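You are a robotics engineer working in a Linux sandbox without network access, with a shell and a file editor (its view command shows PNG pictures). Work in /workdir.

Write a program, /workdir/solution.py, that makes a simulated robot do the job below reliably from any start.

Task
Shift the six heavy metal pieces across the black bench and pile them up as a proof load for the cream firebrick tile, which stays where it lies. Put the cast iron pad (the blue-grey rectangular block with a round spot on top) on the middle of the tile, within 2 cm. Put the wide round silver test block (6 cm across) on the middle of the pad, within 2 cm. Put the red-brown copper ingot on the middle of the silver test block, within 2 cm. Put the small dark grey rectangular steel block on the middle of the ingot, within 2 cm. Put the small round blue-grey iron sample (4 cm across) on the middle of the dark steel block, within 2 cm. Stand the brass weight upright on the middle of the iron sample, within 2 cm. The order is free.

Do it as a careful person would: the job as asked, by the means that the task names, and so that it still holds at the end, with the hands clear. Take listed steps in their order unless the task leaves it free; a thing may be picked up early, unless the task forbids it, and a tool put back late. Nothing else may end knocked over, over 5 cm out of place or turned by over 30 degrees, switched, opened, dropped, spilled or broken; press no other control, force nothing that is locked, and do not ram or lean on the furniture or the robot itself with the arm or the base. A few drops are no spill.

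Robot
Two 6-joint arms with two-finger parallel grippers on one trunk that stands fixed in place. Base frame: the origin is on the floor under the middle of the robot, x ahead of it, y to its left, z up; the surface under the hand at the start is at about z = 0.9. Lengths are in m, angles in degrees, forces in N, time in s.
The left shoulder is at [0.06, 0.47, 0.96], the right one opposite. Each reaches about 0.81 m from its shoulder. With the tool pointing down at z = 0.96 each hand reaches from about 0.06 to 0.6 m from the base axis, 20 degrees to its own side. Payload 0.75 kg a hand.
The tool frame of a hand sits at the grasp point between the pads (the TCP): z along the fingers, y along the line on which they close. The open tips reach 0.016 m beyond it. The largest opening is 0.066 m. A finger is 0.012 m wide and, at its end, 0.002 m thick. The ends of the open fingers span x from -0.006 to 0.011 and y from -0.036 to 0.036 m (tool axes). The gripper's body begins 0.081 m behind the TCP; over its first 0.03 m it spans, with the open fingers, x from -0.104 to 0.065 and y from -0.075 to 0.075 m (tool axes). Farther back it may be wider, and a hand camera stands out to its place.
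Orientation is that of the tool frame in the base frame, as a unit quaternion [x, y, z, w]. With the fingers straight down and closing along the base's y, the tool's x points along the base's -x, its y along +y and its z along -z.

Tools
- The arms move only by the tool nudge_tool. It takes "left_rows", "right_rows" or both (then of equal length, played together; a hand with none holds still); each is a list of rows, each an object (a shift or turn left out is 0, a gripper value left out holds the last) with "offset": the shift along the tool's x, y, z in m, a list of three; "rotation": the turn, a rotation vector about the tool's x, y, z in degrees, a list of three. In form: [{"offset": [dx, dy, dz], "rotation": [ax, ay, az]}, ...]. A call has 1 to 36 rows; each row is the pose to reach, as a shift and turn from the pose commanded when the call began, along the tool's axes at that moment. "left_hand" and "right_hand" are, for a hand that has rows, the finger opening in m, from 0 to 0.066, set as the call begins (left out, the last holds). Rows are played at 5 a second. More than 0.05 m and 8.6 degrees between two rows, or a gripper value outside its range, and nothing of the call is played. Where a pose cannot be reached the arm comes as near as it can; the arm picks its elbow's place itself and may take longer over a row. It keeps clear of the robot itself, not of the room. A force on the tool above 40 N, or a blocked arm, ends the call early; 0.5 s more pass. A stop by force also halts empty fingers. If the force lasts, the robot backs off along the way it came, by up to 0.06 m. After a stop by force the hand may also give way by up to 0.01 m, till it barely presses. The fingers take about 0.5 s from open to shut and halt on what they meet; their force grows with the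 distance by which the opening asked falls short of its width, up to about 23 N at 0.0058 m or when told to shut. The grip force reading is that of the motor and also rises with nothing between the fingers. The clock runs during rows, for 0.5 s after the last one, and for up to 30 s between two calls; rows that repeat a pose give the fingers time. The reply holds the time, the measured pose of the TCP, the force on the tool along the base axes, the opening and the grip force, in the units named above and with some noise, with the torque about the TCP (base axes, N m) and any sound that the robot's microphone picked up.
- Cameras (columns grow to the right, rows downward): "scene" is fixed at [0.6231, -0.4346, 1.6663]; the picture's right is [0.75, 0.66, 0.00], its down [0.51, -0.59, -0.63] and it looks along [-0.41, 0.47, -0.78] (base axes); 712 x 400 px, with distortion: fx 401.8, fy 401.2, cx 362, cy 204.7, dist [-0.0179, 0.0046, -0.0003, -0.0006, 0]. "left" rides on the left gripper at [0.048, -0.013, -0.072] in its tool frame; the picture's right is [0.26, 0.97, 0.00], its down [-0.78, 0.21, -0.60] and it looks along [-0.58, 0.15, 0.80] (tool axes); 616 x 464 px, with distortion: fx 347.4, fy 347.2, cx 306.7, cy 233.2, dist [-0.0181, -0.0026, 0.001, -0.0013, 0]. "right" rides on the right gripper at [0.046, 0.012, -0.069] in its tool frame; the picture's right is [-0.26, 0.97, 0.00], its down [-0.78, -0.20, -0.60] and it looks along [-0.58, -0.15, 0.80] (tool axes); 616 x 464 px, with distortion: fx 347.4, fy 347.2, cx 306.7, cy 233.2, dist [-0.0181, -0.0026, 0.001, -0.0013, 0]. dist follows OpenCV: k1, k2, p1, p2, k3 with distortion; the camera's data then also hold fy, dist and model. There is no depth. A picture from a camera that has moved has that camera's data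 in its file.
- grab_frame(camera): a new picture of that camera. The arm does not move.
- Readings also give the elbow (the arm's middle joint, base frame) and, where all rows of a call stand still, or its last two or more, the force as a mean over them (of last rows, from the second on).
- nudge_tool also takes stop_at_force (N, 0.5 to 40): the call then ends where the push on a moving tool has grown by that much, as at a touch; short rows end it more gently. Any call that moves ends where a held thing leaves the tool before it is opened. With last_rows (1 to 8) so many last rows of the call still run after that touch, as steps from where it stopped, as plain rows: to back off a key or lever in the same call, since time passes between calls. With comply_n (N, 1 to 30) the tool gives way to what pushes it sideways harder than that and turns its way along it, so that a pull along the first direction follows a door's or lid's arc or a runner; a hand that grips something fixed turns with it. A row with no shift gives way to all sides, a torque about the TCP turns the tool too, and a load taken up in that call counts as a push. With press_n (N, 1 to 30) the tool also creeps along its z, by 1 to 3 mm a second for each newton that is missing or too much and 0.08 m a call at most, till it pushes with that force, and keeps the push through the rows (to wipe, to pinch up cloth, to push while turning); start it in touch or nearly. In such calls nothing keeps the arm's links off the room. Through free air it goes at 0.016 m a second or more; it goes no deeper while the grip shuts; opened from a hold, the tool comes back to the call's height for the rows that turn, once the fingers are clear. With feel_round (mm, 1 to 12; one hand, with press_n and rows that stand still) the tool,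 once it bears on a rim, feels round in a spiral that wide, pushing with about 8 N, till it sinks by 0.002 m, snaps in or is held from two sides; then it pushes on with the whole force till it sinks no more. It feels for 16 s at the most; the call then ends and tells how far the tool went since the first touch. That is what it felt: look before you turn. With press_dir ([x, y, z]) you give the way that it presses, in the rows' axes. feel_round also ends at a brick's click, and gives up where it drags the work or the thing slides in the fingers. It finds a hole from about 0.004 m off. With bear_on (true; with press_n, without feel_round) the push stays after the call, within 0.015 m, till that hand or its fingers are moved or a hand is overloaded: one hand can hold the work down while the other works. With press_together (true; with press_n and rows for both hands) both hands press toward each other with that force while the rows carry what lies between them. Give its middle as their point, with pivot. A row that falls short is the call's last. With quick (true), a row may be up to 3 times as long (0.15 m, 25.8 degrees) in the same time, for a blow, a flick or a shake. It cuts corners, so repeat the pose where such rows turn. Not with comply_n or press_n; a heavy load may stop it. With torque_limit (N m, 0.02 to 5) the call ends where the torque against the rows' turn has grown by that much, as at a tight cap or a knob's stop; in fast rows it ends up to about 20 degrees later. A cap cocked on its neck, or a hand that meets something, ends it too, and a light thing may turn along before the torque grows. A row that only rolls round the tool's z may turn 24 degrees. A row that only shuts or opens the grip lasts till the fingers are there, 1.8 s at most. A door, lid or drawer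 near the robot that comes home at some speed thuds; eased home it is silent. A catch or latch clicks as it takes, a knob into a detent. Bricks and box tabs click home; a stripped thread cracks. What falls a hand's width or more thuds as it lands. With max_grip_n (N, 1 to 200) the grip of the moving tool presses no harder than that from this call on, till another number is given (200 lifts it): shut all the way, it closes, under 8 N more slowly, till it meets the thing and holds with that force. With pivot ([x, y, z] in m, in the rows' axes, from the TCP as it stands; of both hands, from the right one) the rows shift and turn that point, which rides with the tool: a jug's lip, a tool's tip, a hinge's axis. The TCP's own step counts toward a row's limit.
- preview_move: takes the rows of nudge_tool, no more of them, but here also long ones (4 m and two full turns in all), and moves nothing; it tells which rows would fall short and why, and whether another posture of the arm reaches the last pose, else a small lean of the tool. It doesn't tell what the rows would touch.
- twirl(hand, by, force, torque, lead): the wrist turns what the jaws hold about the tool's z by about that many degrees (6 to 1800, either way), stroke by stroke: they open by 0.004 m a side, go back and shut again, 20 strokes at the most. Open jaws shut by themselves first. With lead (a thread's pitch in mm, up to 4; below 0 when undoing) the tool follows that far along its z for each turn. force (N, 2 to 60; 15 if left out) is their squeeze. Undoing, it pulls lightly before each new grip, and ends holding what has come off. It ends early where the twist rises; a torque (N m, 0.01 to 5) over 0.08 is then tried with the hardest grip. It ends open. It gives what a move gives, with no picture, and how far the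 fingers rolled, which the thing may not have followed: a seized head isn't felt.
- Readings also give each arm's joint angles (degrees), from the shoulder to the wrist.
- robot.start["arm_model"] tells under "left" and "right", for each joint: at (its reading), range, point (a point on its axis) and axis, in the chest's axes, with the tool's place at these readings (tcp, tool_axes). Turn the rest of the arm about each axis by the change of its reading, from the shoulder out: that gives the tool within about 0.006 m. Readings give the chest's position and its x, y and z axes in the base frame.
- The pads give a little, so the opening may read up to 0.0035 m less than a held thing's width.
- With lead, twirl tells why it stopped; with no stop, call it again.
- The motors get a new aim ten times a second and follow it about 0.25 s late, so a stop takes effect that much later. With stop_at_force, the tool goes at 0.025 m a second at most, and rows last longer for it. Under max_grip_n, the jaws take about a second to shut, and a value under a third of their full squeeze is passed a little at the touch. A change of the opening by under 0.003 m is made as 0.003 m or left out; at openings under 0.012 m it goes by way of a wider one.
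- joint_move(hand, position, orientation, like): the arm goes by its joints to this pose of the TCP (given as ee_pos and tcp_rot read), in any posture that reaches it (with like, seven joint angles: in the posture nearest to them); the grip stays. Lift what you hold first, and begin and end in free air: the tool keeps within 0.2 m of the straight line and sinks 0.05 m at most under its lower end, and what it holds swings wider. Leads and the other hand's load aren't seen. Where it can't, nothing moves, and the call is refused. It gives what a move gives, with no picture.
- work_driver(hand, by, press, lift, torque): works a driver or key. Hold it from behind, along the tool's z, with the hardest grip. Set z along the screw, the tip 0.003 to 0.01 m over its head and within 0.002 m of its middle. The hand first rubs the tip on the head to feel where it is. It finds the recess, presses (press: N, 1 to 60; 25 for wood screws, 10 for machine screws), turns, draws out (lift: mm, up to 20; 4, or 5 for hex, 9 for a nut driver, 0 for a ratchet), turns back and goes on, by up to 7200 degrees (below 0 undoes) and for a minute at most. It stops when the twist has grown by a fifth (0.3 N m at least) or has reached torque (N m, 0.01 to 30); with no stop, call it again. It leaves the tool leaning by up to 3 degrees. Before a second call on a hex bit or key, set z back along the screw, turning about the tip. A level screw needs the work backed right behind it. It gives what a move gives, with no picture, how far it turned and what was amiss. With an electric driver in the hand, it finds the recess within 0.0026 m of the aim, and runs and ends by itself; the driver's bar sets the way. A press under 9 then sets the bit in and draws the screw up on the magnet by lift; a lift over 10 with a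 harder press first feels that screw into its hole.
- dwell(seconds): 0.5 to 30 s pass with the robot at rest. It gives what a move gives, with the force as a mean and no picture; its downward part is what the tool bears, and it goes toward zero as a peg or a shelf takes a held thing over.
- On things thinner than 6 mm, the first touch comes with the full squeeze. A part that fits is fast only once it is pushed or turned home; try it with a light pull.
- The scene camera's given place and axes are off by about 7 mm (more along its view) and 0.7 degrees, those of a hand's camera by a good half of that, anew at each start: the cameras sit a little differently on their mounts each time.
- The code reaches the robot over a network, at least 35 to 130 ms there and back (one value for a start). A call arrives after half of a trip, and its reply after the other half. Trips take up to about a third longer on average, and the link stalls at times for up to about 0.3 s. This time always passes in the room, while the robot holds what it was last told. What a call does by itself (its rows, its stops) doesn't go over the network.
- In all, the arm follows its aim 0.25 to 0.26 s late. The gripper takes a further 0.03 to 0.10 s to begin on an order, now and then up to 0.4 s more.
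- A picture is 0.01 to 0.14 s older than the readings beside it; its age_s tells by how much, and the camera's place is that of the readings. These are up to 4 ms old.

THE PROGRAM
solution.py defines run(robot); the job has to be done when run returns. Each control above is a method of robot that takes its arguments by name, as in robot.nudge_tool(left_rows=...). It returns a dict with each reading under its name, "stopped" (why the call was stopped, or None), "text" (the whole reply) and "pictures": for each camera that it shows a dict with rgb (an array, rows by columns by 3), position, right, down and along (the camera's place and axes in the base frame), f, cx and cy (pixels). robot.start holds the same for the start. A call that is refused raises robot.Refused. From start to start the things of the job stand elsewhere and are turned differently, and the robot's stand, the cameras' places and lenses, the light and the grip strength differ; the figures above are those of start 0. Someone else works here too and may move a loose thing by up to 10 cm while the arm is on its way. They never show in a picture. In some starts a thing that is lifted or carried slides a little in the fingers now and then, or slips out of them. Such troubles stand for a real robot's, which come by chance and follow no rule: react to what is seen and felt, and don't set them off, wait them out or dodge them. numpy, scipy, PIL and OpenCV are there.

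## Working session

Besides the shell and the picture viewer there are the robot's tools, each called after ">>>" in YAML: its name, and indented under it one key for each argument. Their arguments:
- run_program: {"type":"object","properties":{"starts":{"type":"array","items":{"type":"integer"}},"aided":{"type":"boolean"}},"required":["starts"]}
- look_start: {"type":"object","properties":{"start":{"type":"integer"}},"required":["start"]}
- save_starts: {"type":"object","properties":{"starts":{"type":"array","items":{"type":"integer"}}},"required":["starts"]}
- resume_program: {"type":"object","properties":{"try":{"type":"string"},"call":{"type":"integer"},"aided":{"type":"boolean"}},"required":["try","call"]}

Start 0 reads:
time_s: 0.0
left_ee_pos: [0.2657, 0.1173, 1.1105]
left_tcp_rot: [0.001, 1.0, 0.004, -0.002]
left_ft_force: [0.0, 1.7, -0.8]
left_ft_torque: [0.0, 0.0, 0.01]
left_grip_width: 0.0659
left_grasp_force: 0.1
left_joint angles: [59.8, 11.5, 0.0, 65.3, 0.0, 103.7, 59.6]
left_elbow: [0.1199, 0.3678, 1.2421]
right_ee_pos: [0.2761, -0.0897, 1.1103]
right_tcp_rot: [0.0, 1.0, -0.004, -0.003]
right_ft_force: [-1.4, -0.2, -0.7]
right_ft_torque: [0.03, 0.05, 0.0]
right_grip_width: 0.0659
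right_grasp_force: 0.1
right_joint angles: [60.4, 18.5, 0.0, 55.2, 0.0, 106.9, 60.3]
right_elbow: [0.1349, -0.3379, 1.226]
chest position: [-0.0001, 0.0001, 0.9602]
chest axes: [[1.0, 0.0, 0.0], [0.0, 1.0, 0.0], [0.0, 0.0, 1.0]]
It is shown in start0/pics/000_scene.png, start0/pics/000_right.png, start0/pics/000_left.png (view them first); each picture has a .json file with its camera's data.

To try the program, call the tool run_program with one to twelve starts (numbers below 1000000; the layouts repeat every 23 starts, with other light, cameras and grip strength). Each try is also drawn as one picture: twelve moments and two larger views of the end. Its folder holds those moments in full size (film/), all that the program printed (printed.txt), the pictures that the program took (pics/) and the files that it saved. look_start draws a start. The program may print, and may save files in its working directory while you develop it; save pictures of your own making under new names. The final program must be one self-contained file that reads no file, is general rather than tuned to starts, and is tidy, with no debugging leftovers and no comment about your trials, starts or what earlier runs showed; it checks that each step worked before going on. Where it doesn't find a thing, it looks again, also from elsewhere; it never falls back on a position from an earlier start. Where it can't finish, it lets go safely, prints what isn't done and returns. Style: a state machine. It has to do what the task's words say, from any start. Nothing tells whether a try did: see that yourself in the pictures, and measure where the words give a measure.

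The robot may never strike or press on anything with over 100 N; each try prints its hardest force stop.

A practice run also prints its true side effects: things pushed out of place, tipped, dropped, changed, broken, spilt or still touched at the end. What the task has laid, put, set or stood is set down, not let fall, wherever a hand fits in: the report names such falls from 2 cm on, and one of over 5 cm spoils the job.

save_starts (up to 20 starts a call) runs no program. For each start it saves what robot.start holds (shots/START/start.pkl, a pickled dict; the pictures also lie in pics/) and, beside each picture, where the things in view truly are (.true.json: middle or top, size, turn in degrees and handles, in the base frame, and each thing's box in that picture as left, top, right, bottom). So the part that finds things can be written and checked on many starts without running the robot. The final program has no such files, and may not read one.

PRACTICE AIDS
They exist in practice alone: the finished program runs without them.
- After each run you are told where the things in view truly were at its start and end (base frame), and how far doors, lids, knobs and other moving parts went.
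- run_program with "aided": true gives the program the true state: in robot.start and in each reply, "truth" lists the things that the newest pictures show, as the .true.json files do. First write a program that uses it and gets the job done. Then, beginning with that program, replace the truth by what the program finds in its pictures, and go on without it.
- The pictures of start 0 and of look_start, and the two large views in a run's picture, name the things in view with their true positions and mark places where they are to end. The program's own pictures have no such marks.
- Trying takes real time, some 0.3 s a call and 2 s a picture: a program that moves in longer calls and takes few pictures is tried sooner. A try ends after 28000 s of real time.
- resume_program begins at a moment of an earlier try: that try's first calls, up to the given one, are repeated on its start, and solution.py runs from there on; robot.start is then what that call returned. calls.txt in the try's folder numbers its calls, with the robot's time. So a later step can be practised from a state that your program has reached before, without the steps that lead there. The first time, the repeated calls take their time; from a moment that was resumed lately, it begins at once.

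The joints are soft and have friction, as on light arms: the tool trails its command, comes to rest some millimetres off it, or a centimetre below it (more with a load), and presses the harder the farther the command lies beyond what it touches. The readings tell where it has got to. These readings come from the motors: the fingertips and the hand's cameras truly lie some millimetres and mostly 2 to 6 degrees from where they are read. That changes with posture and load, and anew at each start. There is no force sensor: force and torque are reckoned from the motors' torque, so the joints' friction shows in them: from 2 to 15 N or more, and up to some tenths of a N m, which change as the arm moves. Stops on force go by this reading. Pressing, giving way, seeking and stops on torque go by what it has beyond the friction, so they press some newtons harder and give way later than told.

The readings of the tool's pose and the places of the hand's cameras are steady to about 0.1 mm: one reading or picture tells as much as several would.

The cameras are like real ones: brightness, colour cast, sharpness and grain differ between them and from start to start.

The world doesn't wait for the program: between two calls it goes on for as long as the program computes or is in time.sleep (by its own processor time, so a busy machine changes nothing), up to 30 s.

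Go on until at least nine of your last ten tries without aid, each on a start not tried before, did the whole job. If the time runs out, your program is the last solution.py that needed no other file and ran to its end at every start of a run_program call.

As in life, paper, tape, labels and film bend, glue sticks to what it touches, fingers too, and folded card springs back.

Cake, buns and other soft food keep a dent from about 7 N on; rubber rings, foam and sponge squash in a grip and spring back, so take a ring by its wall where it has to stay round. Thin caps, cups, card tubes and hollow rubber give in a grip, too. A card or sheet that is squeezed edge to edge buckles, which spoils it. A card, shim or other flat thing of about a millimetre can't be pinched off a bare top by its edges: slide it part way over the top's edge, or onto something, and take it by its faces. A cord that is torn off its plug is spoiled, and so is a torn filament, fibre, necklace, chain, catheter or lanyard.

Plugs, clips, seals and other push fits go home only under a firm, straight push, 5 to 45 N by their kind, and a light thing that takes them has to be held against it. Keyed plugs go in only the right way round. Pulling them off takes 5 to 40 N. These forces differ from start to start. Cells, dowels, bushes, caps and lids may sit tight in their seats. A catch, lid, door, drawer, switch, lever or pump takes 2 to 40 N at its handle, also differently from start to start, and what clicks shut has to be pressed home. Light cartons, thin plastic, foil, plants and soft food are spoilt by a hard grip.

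```bash
cd /workdir; ls -laR . | head -50; cat start0/pics/*.json; nproc; python3 -c "import cv2, numpy, scipy; print(cv2.__version__, numpy.__version__, scipy.__version__)"
```

```text
.:
total 16
drwxr-xr-x  4 agent agent 4096 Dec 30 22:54 .
drwxr-xr-x 22 root  root  4096 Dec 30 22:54 ..
drwxr-xr-x  2 agent agent 4096 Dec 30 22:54 pics
drwxr-xr-x  3 agent agent 4096 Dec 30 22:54 start0

./pics:
total 8
drwxr-xr-x 2 agent agent 4096 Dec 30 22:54 .
drwxr-xr-x 4 agent agent 4096 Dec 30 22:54 ..

./start0:
total 12
drwxr-xr-x 3 agent agent 4096 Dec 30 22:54 .
drwxr-xr-x 4 agent agent 4096 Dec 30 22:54 ..
drwxr-xr-x 2 agent agent 4096 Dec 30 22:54 pics

./start0/pics:
total 1224
drwxr-xr-x 2 agent agent   4096 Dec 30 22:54 .
drwxr-xr-x 3 agent agent   4096 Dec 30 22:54 ..
-rw-r--r-- 1 agent agent    275 Jan  1  1970 000_left.json
-rw-r--r-- 1 agent agent 361676 Jan  1  1970 000_left.png
-rw-r--r-- 1 agent agent    280 Jan  1  1970 000_right.json
-rw-r--r-- 1 agent agent 425601 Jan  1  1970 000_right.png
-rw-r--r-- 1 agent agent    278 Jan  1  1970 000_scene.json
-rw-r--r-- 1 agent agent 439655 Jan  1  1970 000_scene.png
{"position": [0.2177, 0.1038, 1.1832], "right": [-0.2541, 0.9671, 0.0105], "down": [0.7783, 0.198, 0.5958], "along": [0.5742, 0.1596, -0.803], "f": 347.4, "cx": 306.7, "cy": 233.2, "fy": 347.2, "dist": [-0.0181, -0.0026, 0.001, -0.0013, 0], "model": "radial", "age_s": 0.099}{"position": [0.2295, -0.0764, 1.1784], "right": [0.2557, 0.9667, -0.0089], "down": [0.7779, -0.2003, 0.5955], "along": [0.5739, -0.1593, -0.8032], "f": 347.4, "cx": 306.7, "cy": 233.2, "fy": 347.2, "dist": [-0.0181, -0.0026, 0.001, -0.0013, 0], "model": "radial", "age_s": 0.087}{"position": [0.6231, -0.4346, 1.6663], "right": [0.7549, 0.6558, 0.0], "down": [0.5114, -0.5886, -0.6261], "along":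 [-0.4106, 0.4726, -0.7798], "f": 401.8, "cx": 362.0, "cy": 204.7, "fy": 401.2, "dist": [-0.0179, 0.0046, -0.0003, -0.0006, 0], "model": "radial", "age_s": 0.089}2
4.12.0 2.3.5 1.16.1
```

View /workdir/start0/pics/000_scene.png

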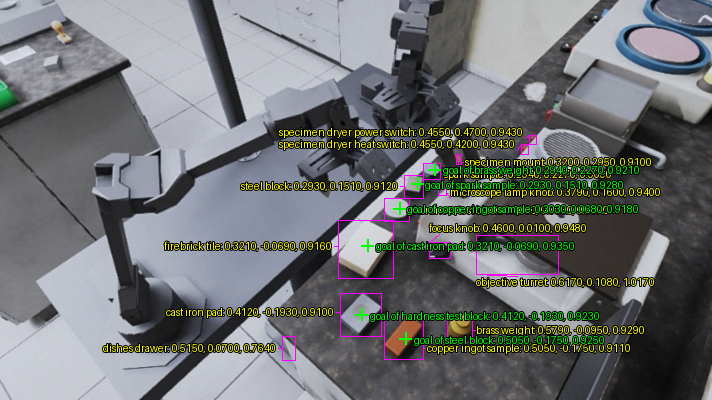

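View /workdir/start0/pics/000_right.png

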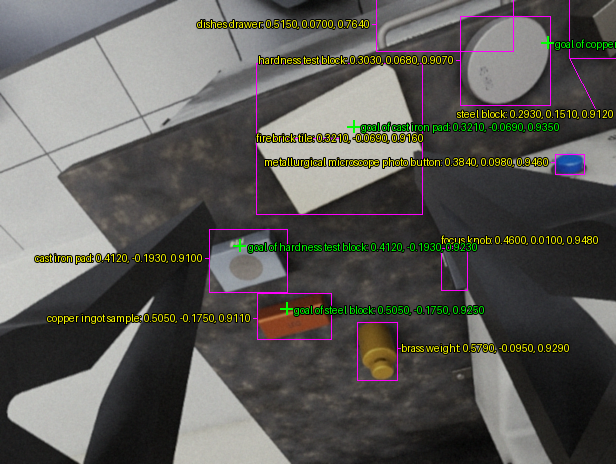

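View /workdir/start0/pics/000_left.png

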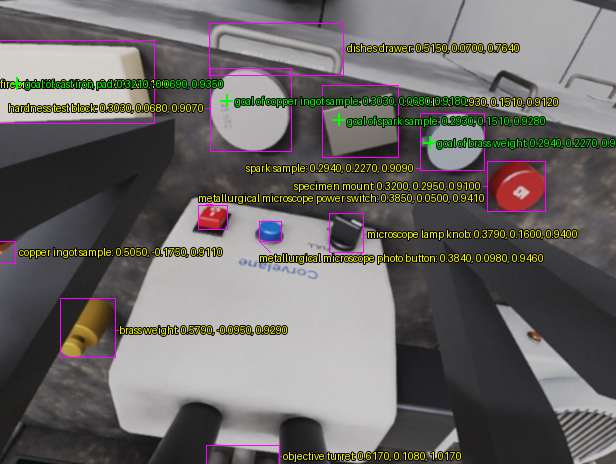

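>>> save_starts:
  starts: [0,1,2,3,4,5,6,7,8,9,10,11,12,13,14,15,16,17,18,19]

```text
shots/0: start.pkl, pics/000_scene.true.json, pics/000_right.true.json, pics/000_left.true.json
shots/1: start.pkl, pics/000_scene.true.json, pics/000_right.true.json, pics/000_left.true.json
shots/2: start.pkl, pics/000_scene.true.json, pics/000_right.true.json, pics/000_left.true.json
shots/3: start.pkl, pics/000_scene.true.json, pics/000_right.true.json, pics/000_left.true.json
shots/4: start.pkl, pics/000_scene.true.json, pics/000_right.true.json, pics/000_left.true.json
shots/5: start.pkl, pics/000_scene.true.json, pics/000_right.true.json, pics/000_left.true.json
shots/6: start.pkl, pics/000_scene.true.json, pics/000_right.true.json, pics/000_left.true.json
shots/7: start.pkl, pics/000_scene.true.json, pics/000_right.true.json, pics/000_left.true.json
shots/8: start.pkl, pics/000_scene.true.json, pics/000_right.true.json, pics/000_left.true.json
shots/9: start.pkl, pics/000_scene.true.json, pics/000_right.true.json, pics/000_left.true.json
shots/10: start.pkl, pics/000_scene.true.json, pics/000_right.true.json, pics/000_left.true.json
shots/11: start.pkl, pics/000_scene.true.json, pics/000_right.true.json, pics/000_left.true.json
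shots/12: start.pkl, pics/000_scene.true.json, pics/000_right.true.json, pics/000_left.true.json
shots/13: start.pkl, pics/000_scene.true.json, pics/000_right.true.json, pics/000_left.true.json
shots/14: start.pkl, pics/000_scene.true.json, pics/000_right.true.json, pics/000_left.true.json
shots/15: start.pkl, pics/000_scene.true.json, pics/000_right.true.json, pics/000_left.true.json
shots/16: start.pkl, pics/000_scene.true.json, pics/000_right.true.json, pics/000_left.true.json
shots/17: start.pkl, pics/000_scene.true.json, pics/000_right.true.json, pics/000_left.true.json
shots/18: start.pkl, pics/000_scene.true.json, pics/000_right.true.json, pics/000_left.true.json
shots/19: start.pkl, pics/000_scene.true.json, pics/000_right.true.json, pics/000_left.true.json
```

```bash
cd /workdir; ls -R shots/0; cat shots/0/pics/000_scene.true.json; echo; python3 -c "
import pickle, pprint
d=pickle.load(open('shots/0/start.pkl','rb'))
for k,v in d.items():
    if k=='pictures':
        for c,p in v.items():
            print(c,{a:(b if a!='rgb' else b.shape) for a,b in p.items()})
    else: print(k); pprint.pprint(v,width=200)
"
```

```text
shots/0:
pics
start.pkl

shots/0/pics:
000_left.json
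000_left.png
000_left.true.json
000_right.json
000_right.png
000_right.true.json
000_scene.json
000_scene.png
000_scene.true.json
{"time_s": 0.0, "things": [{"name": "cast iron pad", "centre": [0.412, -0.193, 0.91], "size": [0.07, 0.05, 0.02], "yaw": -90.0, "tilt": 0, "foot_top_z": [0.9, 0.92], "box": [340, 293, 381, 336]}, {"name": "firebrick tile", "centre": [0.321, -0.069, 0.916], "size": [0.114, 0.076, 0.032], "yaw": -81.0, "tilt": 0, "foot_top_z": [0.9, 0.932], "box": [338, 220, 393, 278]}, {"name": "hardness test block", "centre": [0.303, 0.068, 0.907], "size": [0.06, 0.06, 0.015], "yaw": 17.0, "tilt": 0, "foot_top_z": [0.9, 0.915], "box": [384, 198, 409, 221]}, {"name": "copper ingot sample", "centre": [0.505, -0.175, 0.911], "size": [0.08, 0.036, 0.022], "yaw": -90.0, "tilt": 0, "foot_top_z": [0.9, 0.922], "box": [384, 315, 423, 359]}, {"name": "steel block", "centre": [0.293, 0.151, 0.912], "size": [0.05, 0.036, 0.025], "yaw": 116.0, "tilt": 0, "foot_top_z": [0.9, 0.925], "box": [404, 175, 423, 198]}, {"name": "spark sample", "centre": [0.294, 0.227, 0.909], "size": [0.042, 0.042, 0.018], "yaw": -76.0, "tilt": 0, "foot_top_z": [0.9, 0.918], "box": [423, 163, 440, 179]}, {"name": "brass weight", "centre": [0.579, -0.095, 0.929], "size": [0.041, 0.041, 0.059], "yaw": -21.0, "tilt": 0, "foot_top_z": [0.9, 0.959], "box": [447, 314, 472, 342]}, {"name": "metallurgical microscope photo button", "centre": [0.384, 0.098, 0.946], "handles": [[0.38, 0.098, 0.946]], "moves": "slides", "axis": [1.0, 0.0, 0.0], "now": -0.0, "shut_open": [0.0, 0.004]}, {"name": "microscope lamp knob", "centre": [0.379, 0.16, 0.94], "handles": [[0.373, 0.16, 0.94]], "moves": "turns", "axis": [1.0, 0.0, 0.0], "pivot": [0.39, 0.16, 0.94], "now": 0.0, "shut_open": [0.0, 120.0], "box": [438, 187,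 446, 195]}, {"name": "metallurgical microscope power switch", "centre": [0.385, 0.05, 0.941], "handles": [[0.38, 0.05, 0.94]], "moves": "turns", "axis": [0.0, 1.0, 0.0], "pivot": [0.39, 0.05, 0.942], "now": -0.0, "shut_open": [0.0, 24.0]}, {"name": "focus knob", "centre": [0.46, 0.01, 0.948], "handles": [[0.46, 0.003, 0.948]], "moves": "turns", "axis": [0.0, 1.0, 0.0], "pivot": [0.46, 0.02, 0.948], "now": 0.0, "shut_open": [0.0, 270.0], "box": [429, 242, 450, 258]}, {"name": "specimen mount", "centre": [0.32, 0.295, 0.91], "size": [0.038, 0.038, 0.02], "yaw": -110.0, "tilt": 0, "foot_top_z": [0.9, 0.92], "box": [456, 154, 461, 164]}, {"name": "objective turret", "centre": [0.617, 0.108, 1.017], "handles": [[0.516, 0.05, 1.007]], "moves": "turns", "axis": [0.0, 0.0, 1.0], "pivot": [0.62, 0.11, 1.0], "now": 0.0, "shut_open": [0.0, 120.0], "box": [476, 235, 558, 274]}, {"name": "specimen dryer heat switch", "centre": [0.455, 0.42, 0.943], "handles": [[0.45, 0.42, 0.942]], "moves": "turns", "axis": [0.0, 1.0, 0.0], "pivot": [0.46, 0.42, 0.944], "now": -0.0, "shut_open": [0.0, 24.0], "box": [521, 144, 528, 154]}, {"name": "dishes drawer", "centre": [0.515, 0.07, 0.764], "handles": [[0.267, 0.07, 0.779]], "moves": "slides", "axis": [-1.0, 0.0, 0.0], "now": 0.0, "shut_open": [0.0, 0.44], "box": [282, 336, 295, 360]}, {"name": "specimen dryer power switch", "centre": [0.455, 0.47, 0.943], "handles": [[0.45, 0.47, 0.942]], "moves": "turns", "axis": [0.0, 1.0, 0.0], "pivot": [0.46, 0.47, 0.944], "now": -0.0, "shut_open": [0.0, 24.0], "box": [529, 135, 536, 144]}]}
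stopped
None
text
('time_s: 0.0\n'
 'left_ee_pos: [0.2657, 0.1173, 1.1105]\n'
 'left_tcp_rot: [0.001, 1.0, 0.004, -0.002]\n'
 'left_ft_force: [0.0, 1.7, -0.8]\n'
 'left_ft_torque: [0.0, 0.0, 0.01]\n'
 'left_grip_width: 0.0659\n'
 'left_grasp_force: 0.1\n'
 'left_joint angles: [59.8, 11.5, 0.0, 65.3, 0.0, 103.7, 59.6]\n'
 'left_elbow: [0.1199, 0.3678, 1.2421]\n'
 'right_ee_pos: [0.2761, -0.0897, 1.1103]\n'
 'right_tcp_rot: [0.0, 1.0, -0.004, -0.003]\n'
 'right_ft_force: [-1.4, -0.2, -0.7]\n'
 'right_ft_torque: [0.03, 0.05, 0.0]\n'
 'right_grip_width: 0.0659\n'
 'right_grasp_force: 0.1\n'
 'right_joint angles: [60.4, 18.5, 0.0, 55.2, 0.0, 106.9, 60.3]\n'
 'right_elbow: [0.1349, -0.3379, 1.226]\n'
 'chest position: [-0.0001, 0.0001, 0.9602]\n'
 'chest axes: [[1.0, 0.0, 0.0], [0.0, 1.0, 0.0], [0.0, 0.0, 1.0]]')
time_s
0.0
left_ee_pos
[0.2657, 0.1173, 1.1105]
left_tcp_rot
[0.001, 1.0, 0.004, -0.002]
left_ft_force
[0.0, 1.7, -0.8]
left_ft_torque
[0.0, 0.0, 0.01]
left_grip_width
0.0659
left_grasp_force
0.1
left_joint angles
[59.8, 11.5, 0.0, 65.3, 0.0, 103.7, 59.6]
left_elbow
[0.1199, 0.3678, 1.2421]
right_ee_pos
[0.2761, -0.0897, 1.1103]
right_tcp_rot
[0.0, 1.0, -0.004, -0.003]
right_ft_force
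[-1.4, -0.2, -0.7]
right_ft_torque
[0.03, 0.05, 0.0]
right_grip_width
0.0659
right_grasp_force
0.1
right_joint angles
[60.4, 18.5, 0.0, 55.2, 0.0, 106.9, 60.3]
right_elbow
[0.1349, -0.3379, 1.226]
chest position
[-0.0001, 0.0001, 0.9602]
chest axes
[[1.0, 0.0, 0.0], [0.0, 1.0, 0.0], [0.0, 0.0, 1.0]]
scene {'position': array([ 0.6231, -0.4346,  1.6663]), 'right': array([0.7549, 0.6558, 0.    ]), 'down': array([ 0.5114, -0.5886, -0.6261]), 'along': array([-0.4106,  0.4726, -0.7798]), 'f': 401.8, 'cx': 362.0, 'cy': 204.7, 'fy': 401.2, 'dist': array([-0.0179,  0.0046, -0.0003, -0.0006,  0.    ]), 'model': 'radial', 'age_s': 0.089, 'rgb': (400, 712, 3)}
right {'position': array([ 0.2295, -0.0764,  1.1784]), 'right': array([ 0.2557,  0.9667, -0.0089]), 'down': array([ 0.7779, -0.2003,  0.5955]), 'along': array([ 0.5739, -0.1593, -0.8032]), 'f': 347.4, 'cx': 306.7, 'cy': 233.2, 'fy': 347.2, 'dist': array([-0.0181, -0.0026,  0.001 , -0.0013,  0.    ]), 'model': 'radial', 'age_s': 0.087, 'rgb': (464, 616, 3)}
left {'position': array([0.2177, 0.1038, 1.1832]), 'right': array([-0.2541,  0.9671,  0.0105]), 'down': array([0.7783, 0.198 , 0.5958]), 'along': array([ 0.5742,  0.1596, -0.803 ]), 'f': 347.4, 'cx': 306.7, 'cy': 233.2, 'fy': 347.2, 'dist': array([-0.0181, -0.0026,  0.001 , -0.0013,  0.    ]), 'model': 'radial', 'age_s': 0.099, 'rgb': (464, 616, 3)}
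arm_model
{'left': {'at': [59.76, 11.51, 0.0, 65.34, -0.01, 103.73, 59.64],
          'axis': [[0.0, 0.0, -1.0], [0.8639, 0.5036, 0.0], [0.0, 0.0, 0.0], [0.8639, 0.5036, 0.0], [-0.4904, 0.8413, -0.2274], [0.8639, 0.5037, 0.0002], [0.005, -0.009, 0.9999]],
          'point': [[0.06, 0.47, -0.048], [0.06, 0.47, 0.0], [0.06, 0.47, 0.0], [0.1195, 0.3679, 0.2821], [0.2176, 0.1996, 0.3276], [0.2667, 0.1155, 0.3503], [0.2661, 0.1164, 0.2456]],
          'range': [[-175.0, 175.0], [-104.0, 70.0], [0.0, 0.0], [2.0, 178.0], [-175.0, 175.0], [-105.0, 126.0], [-175.0, 175.0]],
          'slides': [False, False, False, False, False, False, False],
          'tcp': [0.2657, 0.1173, 0.1506],
          'tool_axes': [[-1.0, 0.0012, 0.0042], [0.0013, 1.0, 0.009], [-0.0042, 0.009, -1.0]]},
 'right': {'at': [60.42, 18.49, 0.0, 55.2, 0.01, 106.91, 60.35],
           'axis': [[0.0, 0.0, 1.0], [-0.8697, 0.4936, 0.0], [0.0, 0.0, 0.0], [-0.8697, 0.4936, 0.0], [0.4737, 0.8347, 0.2809], [-0.8697, 0.4936, 0.0001], [-0.0053, -0.0091, -0.9999]],
           'point': [[0.06, -0.47, -0.0481], [0.06, -0.47, 0.0], [0.06, -0.47, 0.0], [0.1348, -0.3382, 0.2656], [0.2296, -0.1712, 0.3218], [0.2769, -0.0878, 0.3499], [0.2764, -0.0887, 0.2452]],
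           'range': [[-175.0, 175.0], [-104.0, 70.0], [0.0, 0.0], [2.0, 178.0], [-175.0, 175.0], [-105.0, 126.0], [-175.0, 175.0]],
           'slides': [False, False, False, False, False, False, False],
           'tcp': [0.276, -0.0896, 0.1502],
           'tool_axes': [[-1.0, -0.0006, 0.0045], [-0.0006, 1.0, -0.0091], [-0.0045, -0.0091, -0.9999]]}}
```

>>> save_starts:
  starts: [20,21,22,23,24,25,26,27,28,29,30,31,32,33,34,35,36,37,38,39]

```text
shots/20: start.pkl, pics/000_scene.true.json, pics/000_right.true.json, pics/000_left.true.json
shots/21: start.pkl, pics/000_scene.true.json, pics/000_right.true.json, pics/000_left.true.json
shots/22: start.pkl, pics/000_scene.true.json, pics/000_right.true.json, pics/000_left.true.json
shots/23: start.pkl, pics/000_scene.true.json, pics/000_right.true.json, pics/000_left.true.json
shots/24: start.pkl, pics/000_scene.true.json, pics/000_right.true.json, pics/000_left.true.json
shots/25: start.pkl, pics/000_scene.true.json, pics/000_right.true.json, pics/000_left.true.json
shots/26: start.pkl, pics/000_scene.true.json, pics/000_right.true.json, pics/000_left.true.json
shots/27: start.pkl, pics/000_scene.true.json, pics/000_right.true.json, pics/000_left.true.json
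shots/28: start.pkl, pics/000_scene.true.json, pics/000_right.true.json, pics/000_left.true.json
shots/29: start.pkl, pics/000_scene.true.json, pics/000_right.true.json, pics/000_left.true.json
shots/30: start.pkl, pics/000_scene.true.json, pics/000_right.true.json, pics/000_left.true.json
shots/31: start.pkl, pics/000_scene.true.json, pics/000_right.true.json, pics/000_left.true.json
shots/32: start.pkl, pics/000_scene.true.json, pics/000_right.true.json, pics/000_left.true.json
shots/33: start.pkl, pics/000_scene.true.json, pics/000_right.true.json, pics/000_left.true.json
shots/34: start.pkl, pics/000_scene.true.json, pics/000_right.true.json, pics/000_left.true.json
shots/35: start.pkl, pics/000_scene.true.json, pics/000_right.true.json, pics/000_left.true.json
shots/36: start.pkl, pics/000_scene.true.json, pics/000_right.true.json, pics/000_left.true.json
shots/37: start.pkl, pics/000_scene.true.json, pics/000_right.true.json, pics/000_left.true.json
shots/38: start.pkl, pics/000_scene.true.json, pics/000_right.true.json, pics/000_left.true.json
shots/39: start.pkl, pics/000_scene.true.json, pics/000_right.true.json, pics/000_left.true.json
```

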